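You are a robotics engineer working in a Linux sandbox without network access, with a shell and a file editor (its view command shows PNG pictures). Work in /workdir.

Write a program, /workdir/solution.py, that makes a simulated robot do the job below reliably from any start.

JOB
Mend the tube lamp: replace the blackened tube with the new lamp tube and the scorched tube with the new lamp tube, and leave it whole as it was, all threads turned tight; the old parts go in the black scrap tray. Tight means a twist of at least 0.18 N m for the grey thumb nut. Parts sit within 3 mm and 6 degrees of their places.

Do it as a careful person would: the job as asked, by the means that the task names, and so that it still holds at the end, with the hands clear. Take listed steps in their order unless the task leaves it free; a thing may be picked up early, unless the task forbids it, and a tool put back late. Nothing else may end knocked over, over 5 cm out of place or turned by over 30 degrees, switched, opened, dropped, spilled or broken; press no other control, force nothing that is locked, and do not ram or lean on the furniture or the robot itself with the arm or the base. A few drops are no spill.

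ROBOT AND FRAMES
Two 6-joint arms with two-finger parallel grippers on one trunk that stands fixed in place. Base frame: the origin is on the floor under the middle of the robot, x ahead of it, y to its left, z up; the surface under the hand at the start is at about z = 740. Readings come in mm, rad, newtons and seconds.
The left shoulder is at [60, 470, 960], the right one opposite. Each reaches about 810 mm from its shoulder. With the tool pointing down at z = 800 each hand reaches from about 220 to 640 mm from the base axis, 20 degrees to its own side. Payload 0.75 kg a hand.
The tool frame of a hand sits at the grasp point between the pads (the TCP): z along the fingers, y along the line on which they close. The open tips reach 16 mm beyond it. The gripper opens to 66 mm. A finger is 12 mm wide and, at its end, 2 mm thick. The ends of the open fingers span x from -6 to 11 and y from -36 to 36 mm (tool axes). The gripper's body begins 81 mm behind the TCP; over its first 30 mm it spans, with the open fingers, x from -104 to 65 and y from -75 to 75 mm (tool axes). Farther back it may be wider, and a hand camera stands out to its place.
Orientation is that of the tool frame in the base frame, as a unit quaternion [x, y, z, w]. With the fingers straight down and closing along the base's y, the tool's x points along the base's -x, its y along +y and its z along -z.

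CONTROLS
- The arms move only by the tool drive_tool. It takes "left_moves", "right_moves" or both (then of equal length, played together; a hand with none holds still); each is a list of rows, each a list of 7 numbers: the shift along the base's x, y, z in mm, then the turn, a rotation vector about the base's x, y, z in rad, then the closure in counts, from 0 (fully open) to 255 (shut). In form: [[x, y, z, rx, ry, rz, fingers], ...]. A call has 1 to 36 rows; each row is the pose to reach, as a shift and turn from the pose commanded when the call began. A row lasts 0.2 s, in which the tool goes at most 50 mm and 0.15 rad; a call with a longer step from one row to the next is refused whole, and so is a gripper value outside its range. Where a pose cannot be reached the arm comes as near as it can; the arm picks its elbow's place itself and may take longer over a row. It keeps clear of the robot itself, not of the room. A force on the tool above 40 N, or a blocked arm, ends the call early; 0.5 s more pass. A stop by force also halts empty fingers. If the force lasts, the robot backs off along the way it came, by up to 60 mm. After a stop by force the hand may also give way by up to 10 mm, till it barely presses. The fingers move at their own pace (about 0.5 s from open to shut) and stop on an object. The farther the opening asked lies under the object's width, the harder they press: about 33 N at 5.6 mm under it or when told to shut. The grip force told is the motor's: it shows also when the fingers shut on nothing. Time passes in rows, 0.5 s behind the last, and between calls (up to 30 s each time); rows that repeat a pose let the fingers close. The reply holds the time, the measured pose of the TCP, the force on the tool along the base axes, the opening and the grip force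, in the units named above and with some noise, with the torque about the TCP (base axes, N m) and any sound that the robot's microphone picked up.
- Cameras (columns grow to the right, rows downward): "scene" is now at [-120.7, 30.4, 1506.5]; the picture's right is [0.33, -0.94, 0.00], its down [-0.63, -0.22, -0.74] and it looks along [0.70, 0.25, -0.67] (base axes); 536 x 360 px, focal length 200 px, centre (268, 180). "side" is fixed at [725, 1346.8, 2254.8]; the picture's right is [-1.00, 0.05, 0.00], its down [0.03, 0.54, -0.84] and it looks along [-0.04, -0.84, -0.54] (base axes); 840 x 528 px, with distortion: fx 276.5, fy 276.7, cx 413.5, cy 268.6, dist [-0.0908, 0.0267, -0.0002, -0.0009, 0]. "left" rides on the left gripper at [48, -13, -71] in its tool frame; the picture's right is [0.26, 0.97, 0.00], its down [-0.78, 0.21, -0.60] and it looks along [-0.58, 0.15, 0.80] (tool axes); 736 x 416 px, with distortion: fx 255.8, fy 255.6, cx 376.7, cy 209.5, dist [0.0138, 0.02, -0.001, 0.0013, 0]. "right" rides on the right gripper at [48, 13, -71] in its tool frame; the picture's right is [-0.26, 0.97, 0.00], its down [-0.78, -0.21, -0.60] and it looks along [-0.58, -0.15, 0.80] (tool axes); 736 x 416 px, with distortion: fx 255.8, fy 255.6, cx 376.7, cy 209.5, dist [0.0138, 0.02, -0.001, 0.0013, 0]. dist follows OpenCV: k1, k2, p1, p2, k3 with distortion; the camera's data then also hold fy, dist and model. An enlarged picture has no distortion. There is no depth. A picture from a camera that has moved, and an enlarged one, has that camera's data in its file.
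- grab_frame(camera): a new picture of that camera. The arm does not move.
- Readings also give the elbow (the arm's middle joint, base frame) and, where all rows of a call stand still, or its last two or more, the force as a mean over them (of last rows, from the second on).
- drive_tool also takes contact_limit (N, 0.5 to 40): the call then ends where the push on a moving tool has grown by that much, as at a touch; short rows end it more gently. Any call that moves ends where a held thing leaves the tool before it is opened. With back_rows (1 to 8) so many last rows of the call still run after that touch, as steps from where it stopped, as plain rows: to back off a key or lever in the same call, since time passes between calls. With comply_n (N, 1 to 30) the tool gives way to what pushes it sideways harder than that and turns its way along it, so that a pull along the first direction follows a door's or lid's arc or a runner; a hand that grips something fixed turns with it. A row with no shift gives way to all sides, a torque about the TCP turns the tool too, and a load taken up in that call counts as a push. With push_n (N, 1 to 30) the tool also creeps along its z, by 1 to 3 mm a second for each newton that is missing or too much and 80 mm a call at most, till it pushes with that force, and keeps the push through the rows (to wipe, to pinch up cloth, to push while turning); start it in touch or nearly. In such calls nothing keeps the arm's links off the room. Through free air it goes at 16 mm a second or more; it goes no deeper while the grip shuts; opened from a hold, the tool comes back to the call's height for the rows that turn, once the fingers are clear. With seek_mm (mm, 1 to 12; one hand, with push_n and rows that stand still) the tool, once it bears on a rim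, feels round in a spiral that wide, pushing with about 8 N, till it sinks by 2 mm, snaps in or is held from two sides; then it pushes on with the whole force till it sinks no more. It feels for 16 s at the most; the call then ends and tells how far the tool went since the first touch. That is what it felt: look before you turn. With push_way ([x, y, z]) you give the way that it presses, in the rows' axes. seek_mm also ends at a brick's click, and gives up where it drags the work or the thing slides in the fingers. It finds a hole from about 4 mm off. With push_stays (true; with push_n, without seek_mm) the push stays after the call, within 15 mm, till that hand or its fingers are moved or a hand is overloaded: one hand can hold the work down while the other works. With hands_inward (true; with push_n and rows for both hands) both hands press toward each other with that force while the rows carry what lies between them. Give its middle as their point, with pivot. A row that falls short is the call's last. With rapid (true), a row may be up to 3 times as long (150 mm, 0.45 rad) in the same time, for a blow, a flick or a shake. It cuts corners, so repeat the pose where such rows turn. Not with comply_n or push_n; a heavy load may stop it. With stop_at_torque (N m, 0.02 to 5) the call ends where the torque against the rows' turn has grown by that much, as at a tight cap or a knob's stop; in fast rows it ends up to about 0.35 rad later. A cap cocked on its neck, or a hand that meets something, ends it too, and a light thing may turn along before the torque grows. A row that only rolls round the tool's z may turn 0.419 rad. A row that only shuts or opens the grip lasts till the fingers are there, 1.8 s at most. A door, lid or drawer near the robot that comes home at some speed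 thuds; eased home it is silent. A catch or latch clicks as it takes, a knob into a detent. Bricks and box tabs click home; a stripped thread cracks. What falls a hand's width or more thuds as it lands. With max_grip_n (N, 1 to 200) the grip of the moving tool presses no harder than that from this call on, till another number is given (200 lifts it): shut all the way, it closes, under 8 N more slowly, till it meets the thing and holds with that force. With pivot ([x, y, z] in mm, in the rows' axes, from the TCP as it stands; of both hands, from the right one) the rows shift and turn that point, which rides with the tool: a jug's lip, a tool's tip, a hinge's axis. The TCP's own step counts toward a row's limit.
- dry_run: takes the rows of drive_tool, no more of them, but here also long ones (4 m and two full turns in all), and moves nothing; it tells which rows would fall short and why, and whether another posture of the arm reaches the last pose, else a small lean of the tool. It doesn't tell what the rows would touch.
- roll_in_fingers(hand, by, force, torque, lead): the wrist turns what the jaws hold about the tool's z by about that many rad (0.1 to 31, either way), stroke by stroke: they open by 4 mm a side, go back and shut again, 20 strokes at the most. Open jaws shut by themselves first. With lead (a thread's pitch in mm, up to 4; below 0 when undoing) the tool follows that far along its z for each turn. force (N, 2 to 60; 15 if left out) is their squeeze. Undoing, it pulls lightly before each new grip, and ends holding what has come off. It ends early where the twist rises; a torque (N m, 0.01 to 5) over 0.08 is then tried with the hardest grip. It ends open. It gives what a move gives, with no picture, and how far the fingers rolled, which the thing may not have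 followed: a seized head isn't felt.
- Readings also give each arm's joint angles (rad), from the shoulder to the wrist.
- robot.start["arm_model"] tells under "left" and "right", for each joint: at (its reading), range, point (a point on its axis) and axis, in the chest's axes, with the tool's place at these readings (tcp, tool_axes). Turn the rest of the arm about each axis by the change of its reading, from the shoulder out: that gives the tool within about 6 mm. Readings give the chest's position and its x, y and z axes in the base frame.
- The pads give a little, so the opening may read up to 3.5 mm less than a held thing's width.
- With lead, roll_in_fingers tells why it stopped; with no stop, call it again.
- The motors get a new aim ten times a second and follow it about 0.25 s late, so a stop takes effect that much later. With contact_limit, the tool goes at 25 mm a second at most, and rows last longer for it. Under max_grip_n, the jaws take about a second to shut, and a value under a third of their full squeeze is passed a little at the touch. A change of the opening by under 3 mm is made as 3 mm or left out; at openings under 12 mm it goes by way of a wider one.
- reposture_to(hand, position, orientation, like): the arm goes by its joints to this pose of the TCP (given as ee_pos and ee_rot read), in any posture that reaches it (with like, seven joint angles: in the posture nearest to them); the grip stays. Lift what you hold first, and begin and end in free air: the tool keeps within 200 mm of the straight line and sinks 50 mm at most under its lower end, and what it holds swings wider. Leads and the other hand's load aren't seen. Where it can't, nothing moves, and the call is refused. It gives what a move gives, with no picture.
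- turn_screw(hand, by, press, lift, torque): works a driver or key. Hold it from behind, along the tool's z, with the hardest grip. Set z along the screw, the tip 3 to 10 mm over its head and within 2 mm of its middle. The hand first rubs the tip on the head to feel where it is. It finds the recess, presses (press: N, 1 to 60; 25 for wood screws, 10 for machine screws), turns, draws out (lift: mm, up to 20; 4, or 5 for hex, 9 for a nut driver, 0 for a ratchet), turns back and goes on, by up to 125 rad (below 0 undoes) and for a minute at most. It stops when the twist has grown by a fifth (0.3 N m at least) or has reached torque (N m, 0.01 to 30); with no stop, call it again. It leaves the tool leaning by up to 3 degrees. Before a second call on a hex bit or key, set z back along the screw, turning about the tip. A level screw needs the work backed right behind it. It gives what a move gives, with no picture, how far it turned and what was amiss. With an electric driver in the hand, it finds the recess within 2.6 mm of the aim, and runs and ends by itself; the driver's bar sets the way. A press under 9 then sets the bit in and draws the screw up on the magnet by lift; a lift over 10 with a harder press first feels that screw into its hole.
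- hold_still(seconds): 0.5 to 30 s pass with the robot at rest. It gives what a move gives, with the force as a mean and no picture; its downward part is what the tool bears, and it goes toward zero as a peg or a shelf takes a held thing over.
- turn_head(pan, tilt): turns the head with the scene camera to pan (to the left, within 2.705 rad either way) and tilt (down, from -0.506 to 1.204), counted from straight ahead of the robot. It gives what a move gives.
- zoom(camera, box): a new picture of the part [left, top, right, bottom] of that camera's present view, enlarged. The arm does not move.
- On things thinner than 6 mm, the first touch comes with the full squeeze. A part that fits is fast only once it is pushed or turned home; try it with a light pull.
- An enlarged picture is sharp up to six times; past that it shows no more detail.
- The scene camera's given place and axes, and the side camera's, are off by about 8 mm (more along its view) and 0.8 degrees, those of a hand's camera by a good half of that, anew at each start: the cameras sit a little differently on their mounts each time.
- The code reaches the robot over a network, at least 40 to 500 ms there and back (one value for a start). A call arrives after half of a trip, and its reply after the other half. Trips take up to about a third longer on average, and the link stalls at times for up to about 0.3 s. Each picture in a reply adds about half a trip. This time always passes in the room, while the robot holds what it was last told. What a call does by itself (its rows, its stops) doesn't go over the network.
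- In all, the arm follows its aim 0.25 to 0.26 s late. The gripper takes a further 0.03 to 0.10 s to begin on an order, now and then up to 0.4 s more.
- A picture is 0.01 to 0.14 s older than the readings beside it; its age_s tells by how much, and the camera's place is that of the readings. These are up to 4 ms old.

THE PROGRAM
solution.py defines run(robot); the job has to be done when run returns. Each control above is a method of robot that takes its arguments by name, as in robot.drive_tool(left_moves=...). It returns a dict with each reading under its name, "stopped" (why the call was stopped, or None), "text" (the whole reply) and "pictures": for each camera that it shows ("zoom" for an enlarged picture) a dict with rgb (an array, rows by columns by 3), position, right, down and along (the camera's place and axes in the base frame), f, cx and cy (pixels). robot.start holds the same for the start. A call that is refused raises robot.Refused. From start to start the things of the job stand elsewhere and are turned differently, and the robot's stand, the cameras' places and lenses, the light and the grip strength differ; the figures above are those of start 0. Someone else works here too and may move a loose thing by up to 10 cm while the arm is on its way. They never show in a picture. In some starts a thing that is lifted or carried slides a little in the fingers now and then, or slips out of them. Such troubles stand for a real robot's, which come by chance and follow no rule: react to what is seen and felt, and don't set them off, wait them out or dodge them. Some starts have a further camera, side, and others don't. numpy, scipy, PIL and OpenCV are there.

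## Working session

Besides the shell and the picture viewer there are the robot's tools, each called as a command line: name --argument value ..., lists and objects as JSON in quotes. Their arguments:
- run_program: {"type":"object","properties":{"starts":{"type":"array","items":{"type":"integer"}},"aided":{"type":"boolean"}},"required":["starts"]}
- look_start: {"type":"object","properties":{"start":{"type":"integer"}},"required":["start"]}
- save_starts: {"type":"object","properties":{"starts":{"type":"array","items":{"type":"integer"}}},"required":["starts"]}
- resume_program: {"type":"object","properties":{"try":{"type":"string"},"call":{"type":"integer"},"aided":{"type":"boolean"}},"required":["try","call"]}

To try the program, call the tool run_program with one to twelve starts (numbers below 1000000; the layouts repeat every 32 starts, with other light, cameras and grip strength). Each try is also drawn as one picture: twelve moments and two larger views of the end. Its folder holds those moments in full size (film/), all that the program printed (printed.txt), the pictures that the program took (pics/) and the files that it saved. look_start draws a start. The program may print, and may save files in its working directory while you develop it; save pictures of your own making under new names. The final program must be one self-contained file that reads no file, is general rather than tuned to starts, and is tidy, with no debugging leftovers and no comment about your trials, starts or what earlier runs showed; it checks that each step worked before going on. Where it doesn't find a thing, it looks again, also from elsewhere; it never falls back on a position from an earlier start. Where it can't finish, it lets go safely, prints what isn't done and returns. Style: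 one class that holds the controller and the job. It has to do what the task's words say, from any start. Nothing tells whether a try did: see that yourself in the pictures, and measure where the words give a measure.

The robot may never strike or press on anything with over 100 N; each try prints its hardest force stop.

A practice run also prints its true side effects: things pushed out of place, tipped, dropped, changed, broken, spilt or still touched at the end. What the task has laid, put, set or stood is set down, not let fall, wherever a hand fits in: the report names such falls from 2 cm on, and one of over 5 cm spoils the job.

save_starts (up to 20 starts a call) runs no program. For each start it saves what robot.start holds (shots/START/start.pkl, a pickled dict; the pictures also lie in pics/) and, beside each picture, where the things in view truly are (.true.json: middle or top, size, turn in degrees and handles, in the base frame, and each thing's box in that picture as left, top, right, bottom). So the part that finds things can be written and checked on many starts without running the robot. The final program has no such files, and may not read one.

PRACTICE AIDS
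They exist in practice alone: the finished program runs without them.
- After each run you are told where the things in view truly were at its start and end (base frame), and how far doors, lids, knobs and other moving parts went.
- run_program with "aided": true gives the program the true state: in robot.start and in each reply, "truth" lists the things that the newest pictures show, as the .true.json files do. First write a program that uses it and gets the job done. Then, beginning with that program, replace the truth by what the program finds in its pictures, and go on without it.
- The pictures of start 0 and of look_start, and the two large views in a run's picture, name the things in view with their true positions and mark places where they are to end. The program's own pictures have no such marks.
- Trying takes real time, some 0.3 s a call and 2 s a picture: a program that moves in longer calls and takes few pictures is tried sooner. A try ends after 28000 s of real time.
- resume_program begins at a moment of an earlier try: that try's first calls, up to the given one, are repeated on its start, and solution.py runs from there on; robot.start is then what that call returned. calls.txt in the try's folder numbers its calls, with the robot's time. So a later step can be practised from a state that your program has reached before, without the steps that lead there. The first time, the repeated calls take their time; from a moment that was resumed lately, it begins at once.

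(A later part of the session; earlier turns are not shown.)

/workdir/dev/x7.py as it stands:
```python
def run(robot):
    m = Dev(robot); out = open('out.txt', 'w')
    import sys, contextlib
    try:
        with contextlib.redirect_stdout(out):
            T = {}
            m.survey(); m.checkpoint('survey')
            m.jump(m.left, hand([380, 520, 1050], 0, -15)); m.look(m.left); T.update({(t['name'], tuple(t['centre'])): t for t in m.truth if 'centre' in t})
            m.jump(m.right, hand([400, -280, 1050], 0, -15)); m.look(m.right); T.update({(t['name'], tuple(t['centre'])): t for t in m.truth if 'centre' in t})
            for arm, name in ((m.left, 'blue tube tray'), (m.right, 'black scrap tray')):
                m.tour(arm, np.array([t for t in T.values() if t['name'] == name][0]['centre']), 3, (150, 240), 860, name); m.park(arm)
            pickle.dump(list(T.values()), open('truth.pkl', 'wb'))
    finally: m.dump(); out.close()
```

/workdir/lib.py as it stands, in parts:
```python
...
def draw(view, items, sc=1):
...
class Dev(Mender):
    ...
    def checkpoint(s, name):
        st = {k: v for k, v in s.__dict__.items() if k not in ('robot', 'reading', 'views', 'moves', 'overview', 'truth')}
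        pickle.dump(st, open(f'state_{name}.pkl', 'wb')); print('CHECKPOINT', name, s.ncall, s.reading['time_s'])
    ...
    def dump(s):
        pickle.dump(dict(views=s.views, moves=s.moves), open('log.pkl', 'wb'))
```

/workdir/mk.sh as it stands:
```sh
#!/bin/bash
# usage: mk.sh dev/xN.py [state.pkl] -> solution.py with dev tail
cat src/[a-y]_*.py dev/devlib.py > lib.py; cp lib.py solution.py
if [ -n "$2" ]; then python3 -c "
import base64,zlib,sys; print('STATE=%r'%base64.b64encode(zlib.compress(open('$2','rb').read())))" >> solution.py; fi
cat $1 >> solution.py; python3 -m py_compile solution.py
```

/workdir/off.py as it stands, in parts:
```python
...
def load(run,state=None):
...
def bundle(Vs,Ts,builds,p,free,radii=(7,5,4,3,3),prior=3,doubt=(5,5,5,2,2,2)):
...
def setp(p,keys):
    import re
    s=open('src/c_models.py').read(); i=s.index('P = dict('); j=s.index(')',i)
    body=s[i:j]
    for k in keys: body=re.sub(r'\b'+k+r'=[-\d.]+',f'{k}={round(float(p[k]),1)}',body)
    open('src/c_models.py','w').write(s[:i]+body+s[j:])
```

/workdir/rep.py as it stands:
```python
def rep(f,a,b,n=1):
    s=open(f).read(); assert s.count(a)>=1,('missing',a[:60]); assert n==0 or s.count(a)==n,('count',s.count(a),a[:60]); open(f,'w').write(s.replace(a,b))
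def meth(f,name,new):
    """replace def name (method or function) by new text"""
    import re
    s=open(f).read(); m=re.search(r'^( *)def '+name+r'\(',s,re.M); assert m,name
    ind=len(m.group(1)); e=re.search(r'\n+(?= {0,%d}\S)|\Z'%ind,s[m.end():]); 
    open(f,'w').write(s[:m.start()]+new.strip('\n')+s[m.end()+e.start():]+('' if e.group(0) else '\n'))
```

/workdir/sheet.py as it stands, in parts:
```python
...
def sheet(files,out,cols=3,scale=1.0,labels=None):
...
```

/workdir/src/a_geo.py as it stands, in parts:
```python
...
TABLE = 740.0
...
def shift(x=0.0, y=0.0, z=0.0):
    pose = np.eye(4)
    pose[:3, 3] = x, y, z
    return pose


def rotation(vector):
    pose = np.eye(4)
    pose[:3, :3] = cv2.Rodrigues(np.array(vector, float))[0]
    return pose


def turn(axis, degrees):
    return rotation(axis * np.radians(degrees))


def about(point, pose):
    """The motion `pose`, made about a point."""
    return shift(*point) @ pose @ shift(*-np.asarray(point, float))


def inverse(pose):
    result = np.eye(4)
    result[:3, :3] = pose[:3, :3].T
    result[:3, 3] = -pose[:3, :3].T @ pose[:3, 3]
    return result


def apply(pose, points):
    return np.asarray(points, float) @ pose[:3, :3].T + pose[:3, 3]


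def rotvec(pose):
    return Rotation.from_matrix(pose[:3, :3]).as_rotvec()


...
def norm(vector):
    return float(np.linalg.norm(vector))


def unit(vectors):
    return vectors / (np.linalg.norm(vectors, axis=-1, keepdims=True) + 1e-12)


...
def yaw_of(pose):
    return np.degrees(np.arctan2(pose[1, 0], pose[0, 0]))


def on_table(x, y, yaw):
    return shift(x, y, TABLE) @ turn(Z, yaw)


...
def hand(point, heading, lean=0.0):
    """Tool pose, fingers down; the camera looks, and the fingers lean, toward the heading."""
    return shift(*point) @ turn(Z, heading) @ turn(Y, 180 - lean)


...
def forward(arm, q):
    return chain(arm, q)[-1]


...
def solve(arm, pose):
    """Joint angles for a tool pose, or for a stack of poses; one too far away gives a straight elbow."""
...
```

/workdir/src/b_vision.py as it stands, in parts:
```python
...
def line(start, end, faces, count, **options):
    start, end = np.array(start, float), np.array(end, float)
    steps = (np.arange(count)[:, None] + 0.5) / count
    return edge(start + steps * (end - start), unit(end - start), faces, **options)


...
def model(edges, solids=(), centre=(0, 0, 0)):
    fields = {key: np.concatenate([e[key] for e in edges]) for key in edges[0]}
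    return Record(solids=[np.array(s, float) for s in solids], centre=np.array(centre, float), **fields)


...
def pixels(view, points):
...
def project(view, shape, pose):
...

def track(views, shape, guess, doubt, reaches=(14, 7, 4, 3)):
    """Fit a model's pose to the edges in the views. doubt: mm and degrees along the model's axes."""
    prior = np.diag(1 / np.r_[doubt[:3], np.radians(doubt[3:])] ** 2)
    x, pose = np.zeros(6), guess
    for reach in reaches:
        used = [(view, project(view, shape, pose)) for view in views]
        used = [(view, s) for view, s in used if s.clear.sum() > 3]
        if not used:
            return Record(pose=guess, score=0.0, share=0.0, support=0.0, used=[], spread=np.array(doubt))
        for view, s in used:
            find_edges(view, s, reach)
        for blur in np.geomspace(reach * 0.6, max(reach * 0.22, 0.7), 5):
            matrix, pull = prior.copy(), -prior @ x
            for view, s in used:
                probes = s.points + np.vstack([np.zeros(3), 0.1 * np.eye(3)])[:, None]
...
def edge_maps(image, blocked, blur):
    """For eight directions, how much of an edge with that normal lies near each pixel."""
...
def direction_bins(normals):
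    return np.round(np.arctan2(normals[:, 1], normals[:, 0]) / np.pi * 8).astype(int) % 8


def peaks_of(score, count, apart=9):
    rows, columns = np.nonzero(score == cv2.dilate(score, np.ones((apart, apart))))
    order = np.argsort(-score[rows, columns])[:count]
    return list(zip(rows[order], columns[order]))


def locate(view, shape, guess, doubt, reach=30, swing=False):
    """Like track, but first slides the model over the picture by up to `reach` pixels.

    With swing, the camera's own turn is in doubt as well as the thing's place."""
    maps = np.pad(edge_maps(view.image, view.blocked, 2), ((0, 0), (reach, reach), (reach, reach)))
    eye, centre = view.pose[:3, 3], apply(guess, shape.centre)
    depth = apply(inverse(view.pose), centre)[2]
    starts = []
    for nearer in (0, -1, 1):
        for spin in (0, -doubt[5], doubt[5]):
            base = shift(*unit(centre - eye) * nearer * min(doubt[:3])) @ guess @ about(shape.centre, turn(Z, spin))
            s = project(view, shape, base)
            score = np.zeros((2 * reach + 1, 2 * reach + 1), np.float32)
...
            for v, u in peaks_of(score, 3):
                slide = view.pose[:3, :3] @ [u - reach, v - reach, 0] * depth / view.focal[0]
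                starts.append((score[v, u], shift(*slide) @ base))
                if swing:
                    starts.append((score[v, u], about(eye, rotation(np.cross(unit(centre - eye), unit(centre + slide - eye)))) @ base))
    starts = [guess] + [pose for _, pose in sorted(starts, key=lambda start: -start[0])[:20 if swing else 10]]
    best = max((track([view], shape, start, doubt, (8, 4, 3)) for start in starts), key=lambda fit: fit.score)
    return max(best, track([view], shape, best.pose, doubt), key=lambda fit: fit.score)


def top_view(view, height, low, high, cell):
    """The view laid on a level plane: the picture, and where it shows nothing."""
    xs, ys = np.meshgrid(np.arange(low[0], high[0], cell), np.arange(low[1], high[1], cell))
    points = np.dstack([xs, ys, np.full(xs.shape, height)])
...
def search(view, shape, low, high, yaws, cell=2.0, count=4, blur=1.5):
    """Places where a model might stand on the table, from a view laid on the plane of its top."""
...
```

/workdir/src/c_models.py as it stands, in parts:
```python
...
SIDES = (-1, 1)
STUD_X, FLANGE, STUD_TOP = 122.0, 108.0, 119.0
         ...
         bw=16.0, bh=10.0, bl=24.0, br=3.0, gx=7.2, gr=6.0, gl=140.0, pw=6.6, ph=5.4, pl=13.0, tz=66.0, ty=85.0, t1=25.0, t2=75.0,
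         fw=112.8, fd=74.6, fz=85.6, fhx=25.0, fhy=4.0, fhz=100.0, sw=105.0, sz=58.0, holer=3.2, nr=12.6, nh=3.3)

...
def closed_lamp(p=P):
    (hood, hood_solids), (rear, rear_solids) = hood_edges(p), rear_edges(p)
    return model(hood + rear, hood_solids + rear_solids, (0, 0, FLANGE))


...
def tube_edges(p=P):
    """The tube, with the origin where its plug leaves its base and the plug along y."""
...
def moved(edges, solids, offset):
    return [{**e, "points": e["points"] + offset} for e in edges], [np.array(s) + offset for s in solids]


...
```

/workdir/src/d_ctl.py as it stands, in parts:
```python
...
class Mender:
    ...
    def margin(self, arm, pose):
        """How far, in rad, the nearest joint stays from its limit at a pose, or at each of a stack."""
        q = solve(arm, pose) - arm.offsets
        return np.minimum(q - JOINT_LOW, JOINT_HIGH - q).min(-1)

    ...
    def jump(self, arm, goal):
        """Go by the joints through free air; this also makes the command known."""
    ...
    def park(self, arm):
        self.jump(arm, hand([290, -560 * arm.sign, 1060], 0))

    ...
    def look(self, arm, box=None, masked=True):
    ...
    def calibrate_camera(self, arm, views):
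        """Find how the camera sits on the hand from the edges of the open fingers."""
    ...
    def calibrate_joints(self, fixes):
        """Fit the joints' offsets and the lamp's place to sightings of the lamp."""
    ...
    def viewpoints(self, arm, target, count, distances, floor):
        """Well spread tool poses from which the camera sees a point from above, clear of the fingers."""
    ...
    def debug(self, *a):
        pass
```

View /workdir/v/a.png

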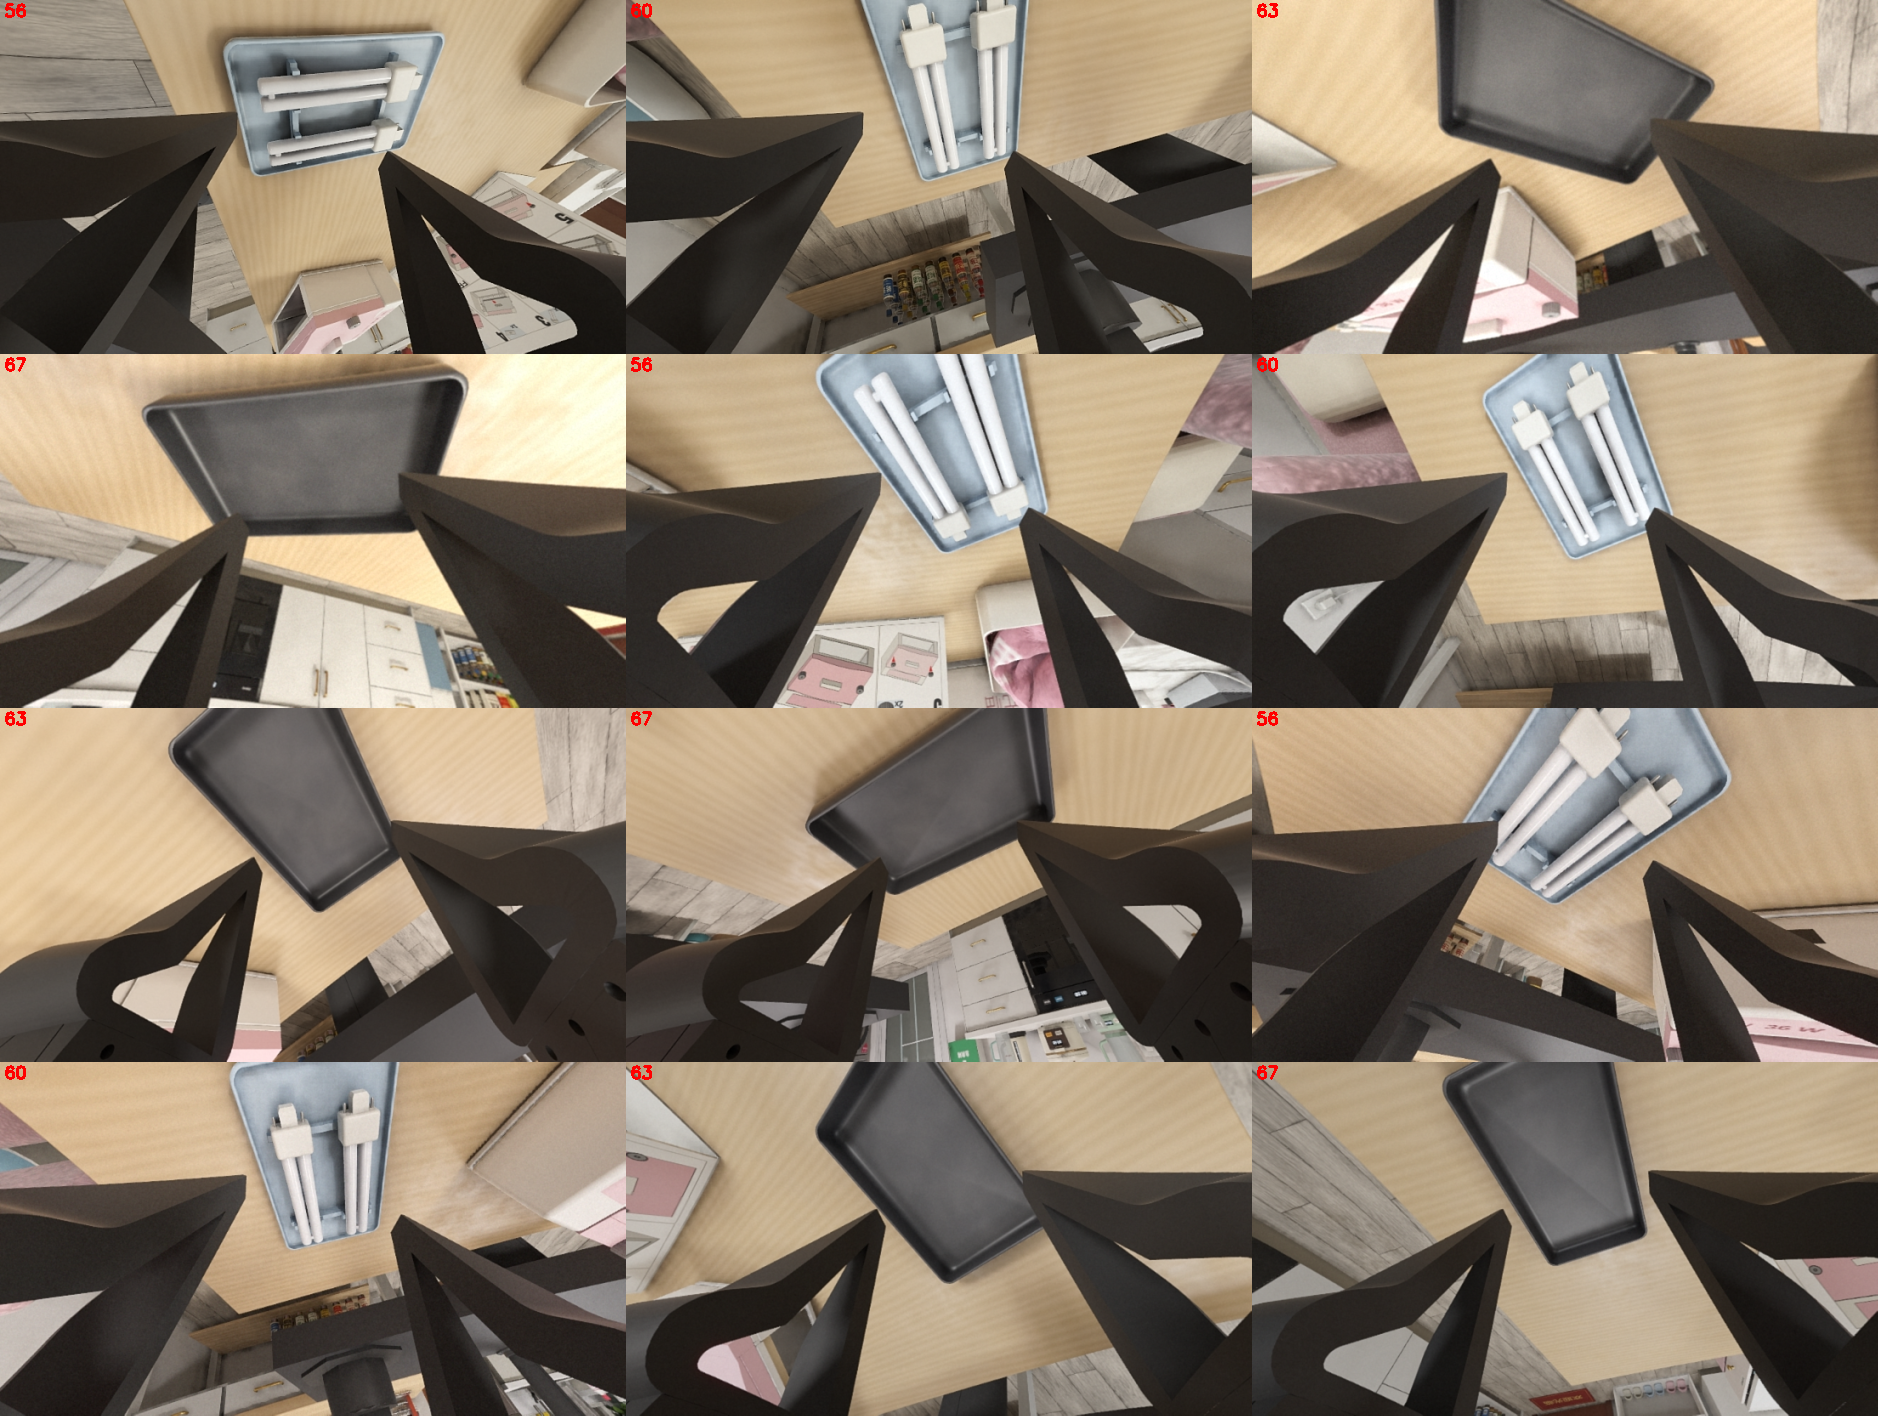

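```bash
cd /workdir && cat >> src/c_models.py <<'E'


def tray_edges(width, length, height, foot):
    edges = []
    for across, along, a, b in ((X, Y, width, length), (Y, X, length, width)):
        for out in (-across, across):
            for inset, z, faces in ((0, height, [Z, out]), (3, height, [Z, -out]), (foot, 0, [out])):
                middle = (a - inset) * out + z * Z
                edges.append(line(middle - (b - 10) * along, middle + (b - 10) * along, faces, int(b / 3)))
    return edges


def scrap_model(p=P):
    return model(tray_edges(p["sx"], p["sy"], p["sh"], p["sf"]), centre=(0, 0, p["sh"]))


def stock_model(p=P):
    """The blue tray with the two new tubes."""
    tubes = [moved(*tube_edges(p), [s * 29, p["ky"], 22]) for s in SIDES]
    return model(sum((edges for edges, _ in tubes), tray_edges(p["kx"], p["kl"], p["kh"], p["kf"])),
                 sum((solids for _, solids in tubes), []), (0, 0, 20))
E
./py - <<'E'
from rep import *
rep('src/c_models.py','nr=12.6, nh=3.3)','nr=12.6, nh=3.3, sx=65.0, sy=105.0, sh=30.0, sf=0.0, kx=65.0, kl=100.0, kh=14.0, kf=0.0, ky=60.0)')
E
./mk.sh dev/x7.py; ./py - <<'E'
from off import *
D={'blue tube tray':([],[]),'black scrap tray':([],[])}
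for s in (32,34,37,39,43,52,60):
    run=f'024_start{s}'; V,S=load(run,'survey'); T=pickle.load(open(f'runs/{run}/truth.pkl','rb'))
    for name,sh in (('blue tube tray',stock_model()),('black scrap tray',scrap_model())):
        t=[t for t in T if t['name']==name][0]; G=on_table(*t['centre'][:2],t['yaw']); o=[]
        for v in [v for v in V if v.tag==name]:
            f=locate(v,sh,G,(10,10,3,.7,.7,2),30); o.append(f'{(inverse(G)@f.pose)[:3,3]} {f.share:.2f}'); D[name][0].append(v); D[name][1].append(f.pose)
        print(s,name[:5],*o)
ims=[]
for name,b,free in (('blue tube tray',stock_model,['kx','kl','kh','kf','ky']),('black scrap tray',scrap_model,['sf','sy'])):
    Vs,Ts=D[name]; p,Ts=bundle(Vs,Ts,[b]*len(Vs),P,free,doubt=(5,5,3,1,1,2)); setp(p,free)
    ims+=[draw(v,[(b(p),T)]) for v,T in list(zip(Vs,Ts))[::7]]
sheet(ims,'v/a.png',3,.85)
E
```

```text
32 blue  [ 5.12 14.21  0.61] 0.82 [ 7.35 11.89 -0.67] 0.90 [ 8.26 14.96 -0.76] 0.91
32 black [ 9.2  -2.96 -3.03] 0.68 [ 8.63 -6.69 -1.16] 0.78 [-0.32 -1.    3.62] 0.64
34 blue  [ 1.98  6.55 -1.58] 0.84 [ 4.32  5.25 -1.37] 0.91 [ 2.78  7.43 -2.47] 0.91
34 black [2.64 1.85 0.94] 0.68 [ -3.94  -5.31 -18.99] 0.77 [ 1.8  -0.91  1.17] 0.78
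37 blue  [-1.62 -0.29 -0.16] 0.89 [ 0.79  3.25 -0.87] 0.88 [ 1.08  2.73 -0.57] 0.96
37 black [1.6  4.37 0.46] 0.81 [1.29 0.95 0.87] 0.93 [0.46 2.68 0.07] 0.86
39 blue  [-0.37 -2.15  1.6 ] 0.84 [0.22 3.09 1.68] 0.88 [1.12 2.39 1.56] 0.94
39 black [ 1.76  2.37 -0.23] 0.76 [-0.44 -1.55  0.3 ] 0.70 [-1.53  2.34  0.11] 0.80
43 blue  [ 1.04 -3.54  1.15] 0.81 [1.41 0.94 1.8 ] 0.82 [2.06 0.69 0.35] 0.89
43 black [ 2.63 -0.89  2.7 ] 0.95 [ 1.93 -5.31  3.28] 0.93 [-0.09 -3.31  1.74] 0.71
52 blue  [-1.69 -1.32 -0.89] 0.85 [ 0.49 -3.55 -0.76] 0.91 [ 0.46  0.52 -0.88] 0.90
52 black [ 2.45 23.77 -2.21] 0.84 [  3.57 -17.47  -2.9 ] 0.71 [ 4.28  2.74 -4.98] 0.77
60 blue  [-6.05 -6.65 -1.24] 0.85 [ -4.88 -10.12  -0.55] 0.90 [-4.67 -6.26 -1.86] 0.92
60 black [-3.52  6.09  2.51] 0.72 [-4.18  4.82 -0.38] 0.81 [-5.03  1.22 -0.19] 0.83
rms 0.41 n 6022 kx=65.1(0.0) kl=100.0(0.1) kh=11.4(0.1) kf=0.8(0.1) ky=59.8(0.1)
rms 0.64 n 1824 sf=-0.4(0.1) sy=106.1(0.1)
```

View /workdir/v/a.png

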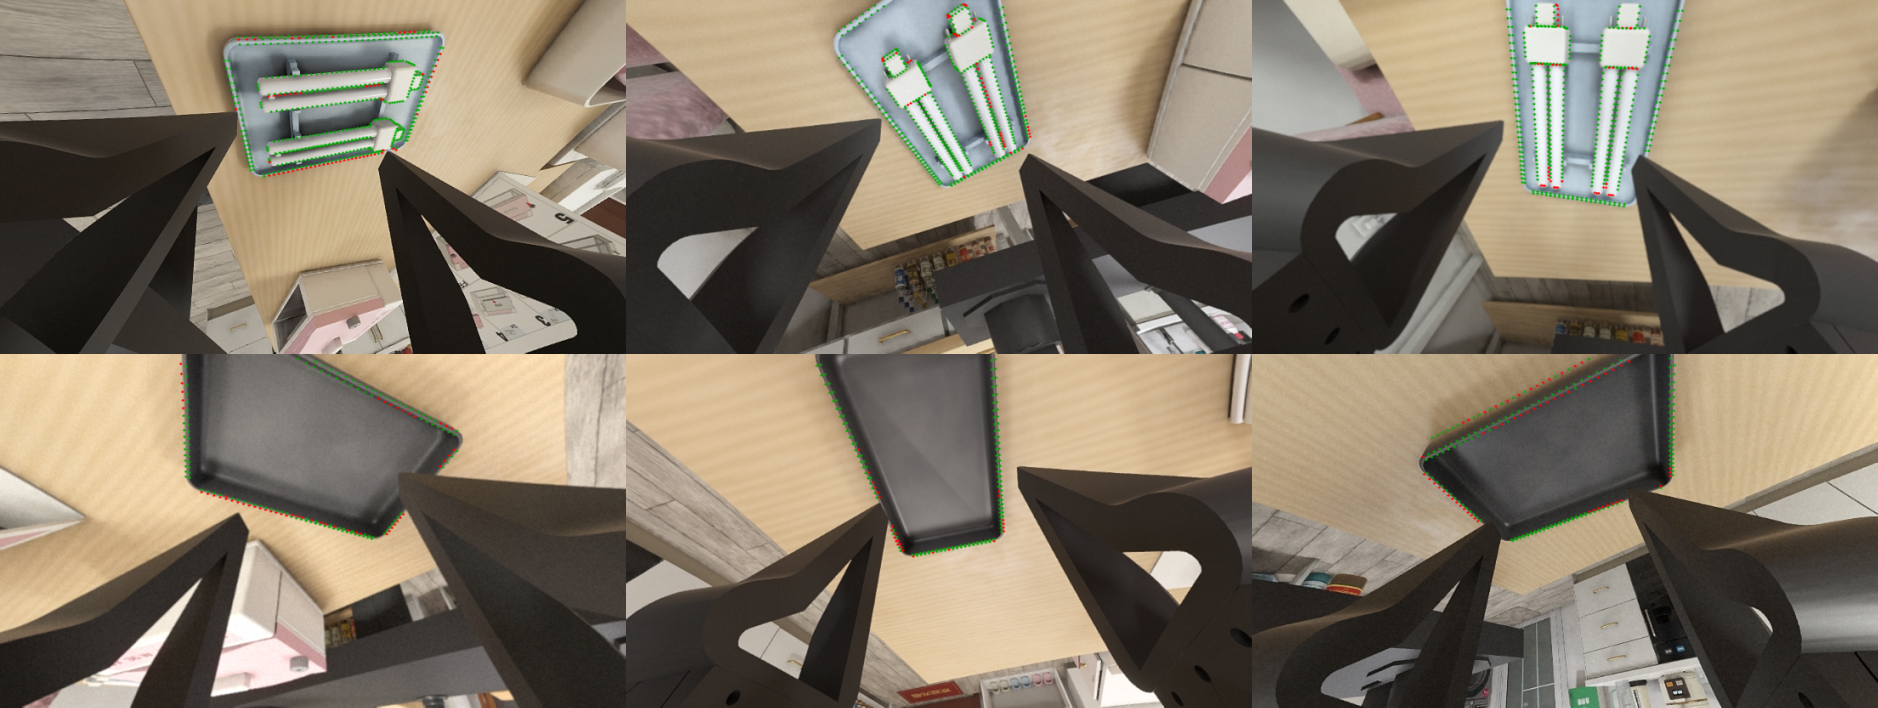

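```bash
cd /workdir && ./py - <<'E'
from rep import *
meth('src/c_models.py','tray_edges','''
def tray_edges(width, length, height, insets):
    edges = []
    for across, along, a, b in ((X, Y, width, length), (Y, X, length, width)):
        for out in (-across, across):
            for inset, z, faces in [(0, height, [Z, out]), (2, 0, [out])] + [(i, height, [Z, -out]) for i in insets]:
                middle = (a - inset) * out + z * Z
                edges.append(line(middle - (b - 10) * along, middle + (b - 10) * along, faces, int(b / 3)))
    return edges
''')
meth('src/c_models.py','scrap_model','''
def scrap_model():
    return model(tray_edges(65, 105, 29, ()), centre=(0, 0, 29))
''')
meth('src/c_models.py','stock_model','''
def stock_model(slots=SIDES):
    """The blue tray with new tubes in the given slots."""
    tubes = [moved(*tube_edges(), [s * 29, 60, 22]) for s in slots]
    return model(sum((edges for edges, _ in tubes), tray_edges(65, 100, 11.5, (3,))),
                 sum((solids for _, solids in tubes), []), (0, 0, 20))
''')
import re
s=open('src/c_models.py').read(); s=re.sub(r', sx=65.0.*?\)',')',s); open('src/c_models.py','w').write(s)
rep('src/b_vision.py','reaches=(14, 7, 4, 3)):','reaches=(14, 7, 4, 3), start=None):')
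rep('src/b_vision.py','''    x, pose = np.zeros(6), guess
''','''    pose = guess if start is None else start
    offset = about(-shape.centre, inverse(guess) @ pose)
    x = np.r_[offset[:3, 3], rotvec(offset)]
''')
meth('src/b_vision.py','locate','''
def locate(view, shape, guess, doubt, reach=30, swing=False):
    """Like track, but first slides the model over the picture by up to `reach` pixels.

    With swing, the camera's own turn is in doubt as well as the thing's place."""
    maps = np.pad(edge_maps(view.image, view.blocked, 2), ((0, 0), (reach, reach), (reach, reach)))
    eye, centre = view.pose[:3, 3], apply(guess, shape.centre)
    sight, leeway = unit(centre - eye), guess[:3, :3] * doubt[:3]
    slope = (pixels(view, centre + 0.01 * leeway.T) - pixels(view, centre)).T / 0.01
    gain = leeway @ np.linalg.pinv(slope)
    depth_step = sight * min(10, 1 / norm(np.linalg.solve(leeway, sight)))
    starts = []
    for nearer in (0, -1, 1):
        for spin in (0, -doubt[5], doubt[5]):
            base = shift(*nearer * depth_step) @ guess @ about(shape.centre, turn(Z, spin))
            s = project(view, shape, base)
            score = np.zeros((2 * reach + 1, 2 * reach + 1), np.float32)
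            for (u, v), k, weight in zip(s.spots.astype(int) + reach, direction_bins(s.normal), s.weight):
                score += weight * maps[k, v - reach:v + reach + 1, u - reach:u + reach + 1]
            for v, u in peaks_of(score, 3):
                slide = gain @ [u - reach, v - reach]
                starts.append((score[v, u], shift(*slide) @ base))
                if swing:
                    starts.append((score[v, u], about(eye, rotation(np.cross(sight, unit(centre + slide - eye)))) @ base))
    starts = [guess] + [pose for _, pose in sorted(starts, key=lambda start: -start[0])[:16 if swing else 8]]
    best = max((track([view], shape, guess, doubt, (8, 4, 3), start) for start in starts), key=lambda fit: fit.score)
    return max(best, track([view], shape, guess, doubt, start=best.pose), key=lambda fit: fit.score)
''')
meth('src/d_ctl.py','survey','''
    def aimed(self, arm, target, distance):
        """A tool pose from which the camera sees a point between the fingers, from as high above as it can."""
        sight = unit(np.array([-0.36, -0.13 * arm.sign, 0.92]))
        outward = np.degrees(np.arctan2(*(target - arm.shoulder)[1::-1]))
        for lean in range(-20, 60, 5):
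            pose = hand([0, 0, 0], outward, lean)
            pose[:3, 3] = target - apply(pose, arm.camera[:3, 3] + distance * sight)
            if self.margin(arm, pose) > 0.1:
                return pose
        return None

    def overlook(self, arm, targets, distance, masked=True):
        views = []
        for target in targets:
            pose = self.aimed(arm, np.array([*target[:2], TABLE + 50]), distance)
            if pose is not None and pose[2, 3] > 980:
                self.jump(arm, pose)
                views.append(self.look(arm, masked=masked))
        self.park(arm)
        return views

    def survey(self):
        self.overview = []
        for arm in self.arms:
            self.park(arm)
        for arm, targets in ((self.left, [(420, 720), (600, 620), (420, 500), (600, 380), (430, 300), (440, 150), (430, 0)]),
                             (self.right, [(420, -450), (600, -300), (420, -200), (620, -60), (430, -40), (440, 120)])):
            views = self.overlook(arm, targets, 460, masked=False)
            self.calibrate_camera(arm, views)
            self.overview += views
        shape = closed_lamp()
        fits = []
        for view in self.overview[3:7] + self.overview[-4:]:
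            for guess in search(view, shape, (280, -200), (620, 480), np.arange(-170, -9, 4.0), cell=4.0, count=2):
                fits.append((locate(view, shape, guess, (20, 20, 20, 4, 4, 4), 10, True), view))
        fit, view = max(fits, key=lambda f: f[0].score)
        print([(round(f.score), round(float(f.share), 2)) for f, v in fits])
        self.lamp = on_table(*fit.pose[:2, 3], yaw_of(fit.pose))
        fixes = [(v.arm, v.q, inverse(v.tool) @ f.pose) for f, v in fits
                 if f.share > 0.7 and f.score > 0.5 * fit.score and norm(f.pose[:3, 3] - fit.pose[:3, 3]) < 120]
        for arm in self.arms:
            res = self.calibrate_joints(fixes)
            for pose in self.viewpoints(arm, apply(self.lamp, [0, 20, FLANGE]), 7, (170, 300), 930):
                self.jump(arm, pose)
                view = self.look(arm)
                self.overview.append(view)
                fit = locate(view, shape, self.lamp, (20, 20, 20, 4, 4, 4), 45, True)
                if fit.share > 0.65 and fit.support > 60:
                    fixes.append((arm, view.q, inverse(view.tool) @ fit.pose))
                    res = self.calibrate_joints(fixes)
                self.debug("cal", view, shape, fit)
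            self.park(arm)
        print(np.degrees(self.left.offsets), np.degrees(self.right.offsets), self.lamp[:2, 3], yaw_of(self.lamp), len(fixes), np.median(abs(res), 0) * 1.48)
        for view in self.overview:
            view.tool = forward(view.arm, view.q + view.arm.offsets)
            view.pose = view.tool @ view.arm.camera
''')
rep('src/d_ctl.py','for view in views]\n        fit = max((track(views','for view in views[:3]]\n        fit = max((track(views')
E
cat > dev/x7.py <<'E'
def run(robot):
    m = Dev(robot); out = open('out.txt', 'w')
    import sys, contextlib
    try:
        with contextlib.redirect_stdout(out):
            m.survey(); m.checkpoint('survey')
    finally: m.dump(); out.close()
E
./mk.sh dev/x7.py; ./py - <<'E'
from off import *
m=Mender.__new__(Mender)
V,S=load('024_start32','survey')
for a,ts in ((S['left'],[(420, 720), (600, 620), (420, 500), (600, 380), (430, 300), (440, 150), (430, 0)]),(S['right'],[(420, -450), (600, -300), (420, -200), (620, -60), (430, -40), (440, 120)])):
    for t in ts:
        p=m.aimed(a,np.array([*t,790.]),460); print(t,None if p is None else (p[:3,3],p[:3,2],solve(a,p)))
E
```

```text
(420, 720) (array([ 352.56,  611.59, 1144.19]), array([ 0.,  0., -1.]), array([-0.45, -0.08,  1.38, -0.  ,  1.84,  0.16]))
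(600, 620) (array([ 471.27,  531.75, 1132.63]), array([ 0.08,  0.02, -1.  ]), array([-0.14,  0.18,  1.1 , -0.01,  1.78,  0.12]))
(420, 500) (array([ 338.59,  442.47, 1153.06]), array([-0.09, -0.01, -1.  ]), array([ 0.09, -0.16,  1.44,  0.02,  1.95,  0.18]))
(600, 380) (array([ 476.05,  349.39, 1144.19]), array([ 0., -0., -1.]), array([0.28, 0.35, 0.8 , 0.  , 1.99, 0.12]))
(430, 300) (array([ 330.82,  289.91, 1153.06]), array([-0.08,  0.04, -1.  ]), array([ 0.58, -0.01,  1.27,  0.01,  1.97,  0.15]))
(440, 150) (array([ 317.76,  186.82, 1144.19]), array([ 0., -0., -1.]), array([0.83, 0.13, 1.12, 0.  , 1.89, 0.13]))
(430, 0) (array([ 298.93,   84.73, 1132.63]), array([ 0.05, -0.07, -1.  ]), array([ 1.02,  0.34,  0.86, -0.01,  1.85,  0.11]))
(420, -450) (array([ 330.07, -408.23, 1160.41]), array([-0.09, -0.  , -1.  ]), array([ 0.21, -0.17,  1.42,  0.02,  1.97,  0.16]))
(600, -300) (array([ 442.46, -300.65, 1139.59]), array([ 0.08,  0.03, -1.  ]), array([ 0.42,  0.19,  1.05, -0.01,  1.81,  0.11]))
(420, -200) (array([ 322.01, -215.13, 1160.41]), array([-0.07, -0.05, -1.  ]), array([0.77, 0.15, 1.04, 0.01, 2.04, 0.13]))
(620, -60) (array([ 423.88, -145.72, 1108.15]), array([ 0.21,  0.15, -0.97]), array([ 0.74,  0.3 ,  1.03, -0.03,  1.55,  0.1 ]))
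(430, -40) (array([ 296.47, -123.6 , 1139.59]), array([ 0.06,  0.07, -1.  ]), array([ 0.98,  0.2 ,  1.04, -0.01,  1.81,  0.11]))
(440, 120) (array([ 287.64,  -30.33, 1108.15]), array([ 0.14,  0.22, -0.97]), array([ 1.1 ,  0.33,  0.98, -0.03,  1.57,  0.1 ]))
```

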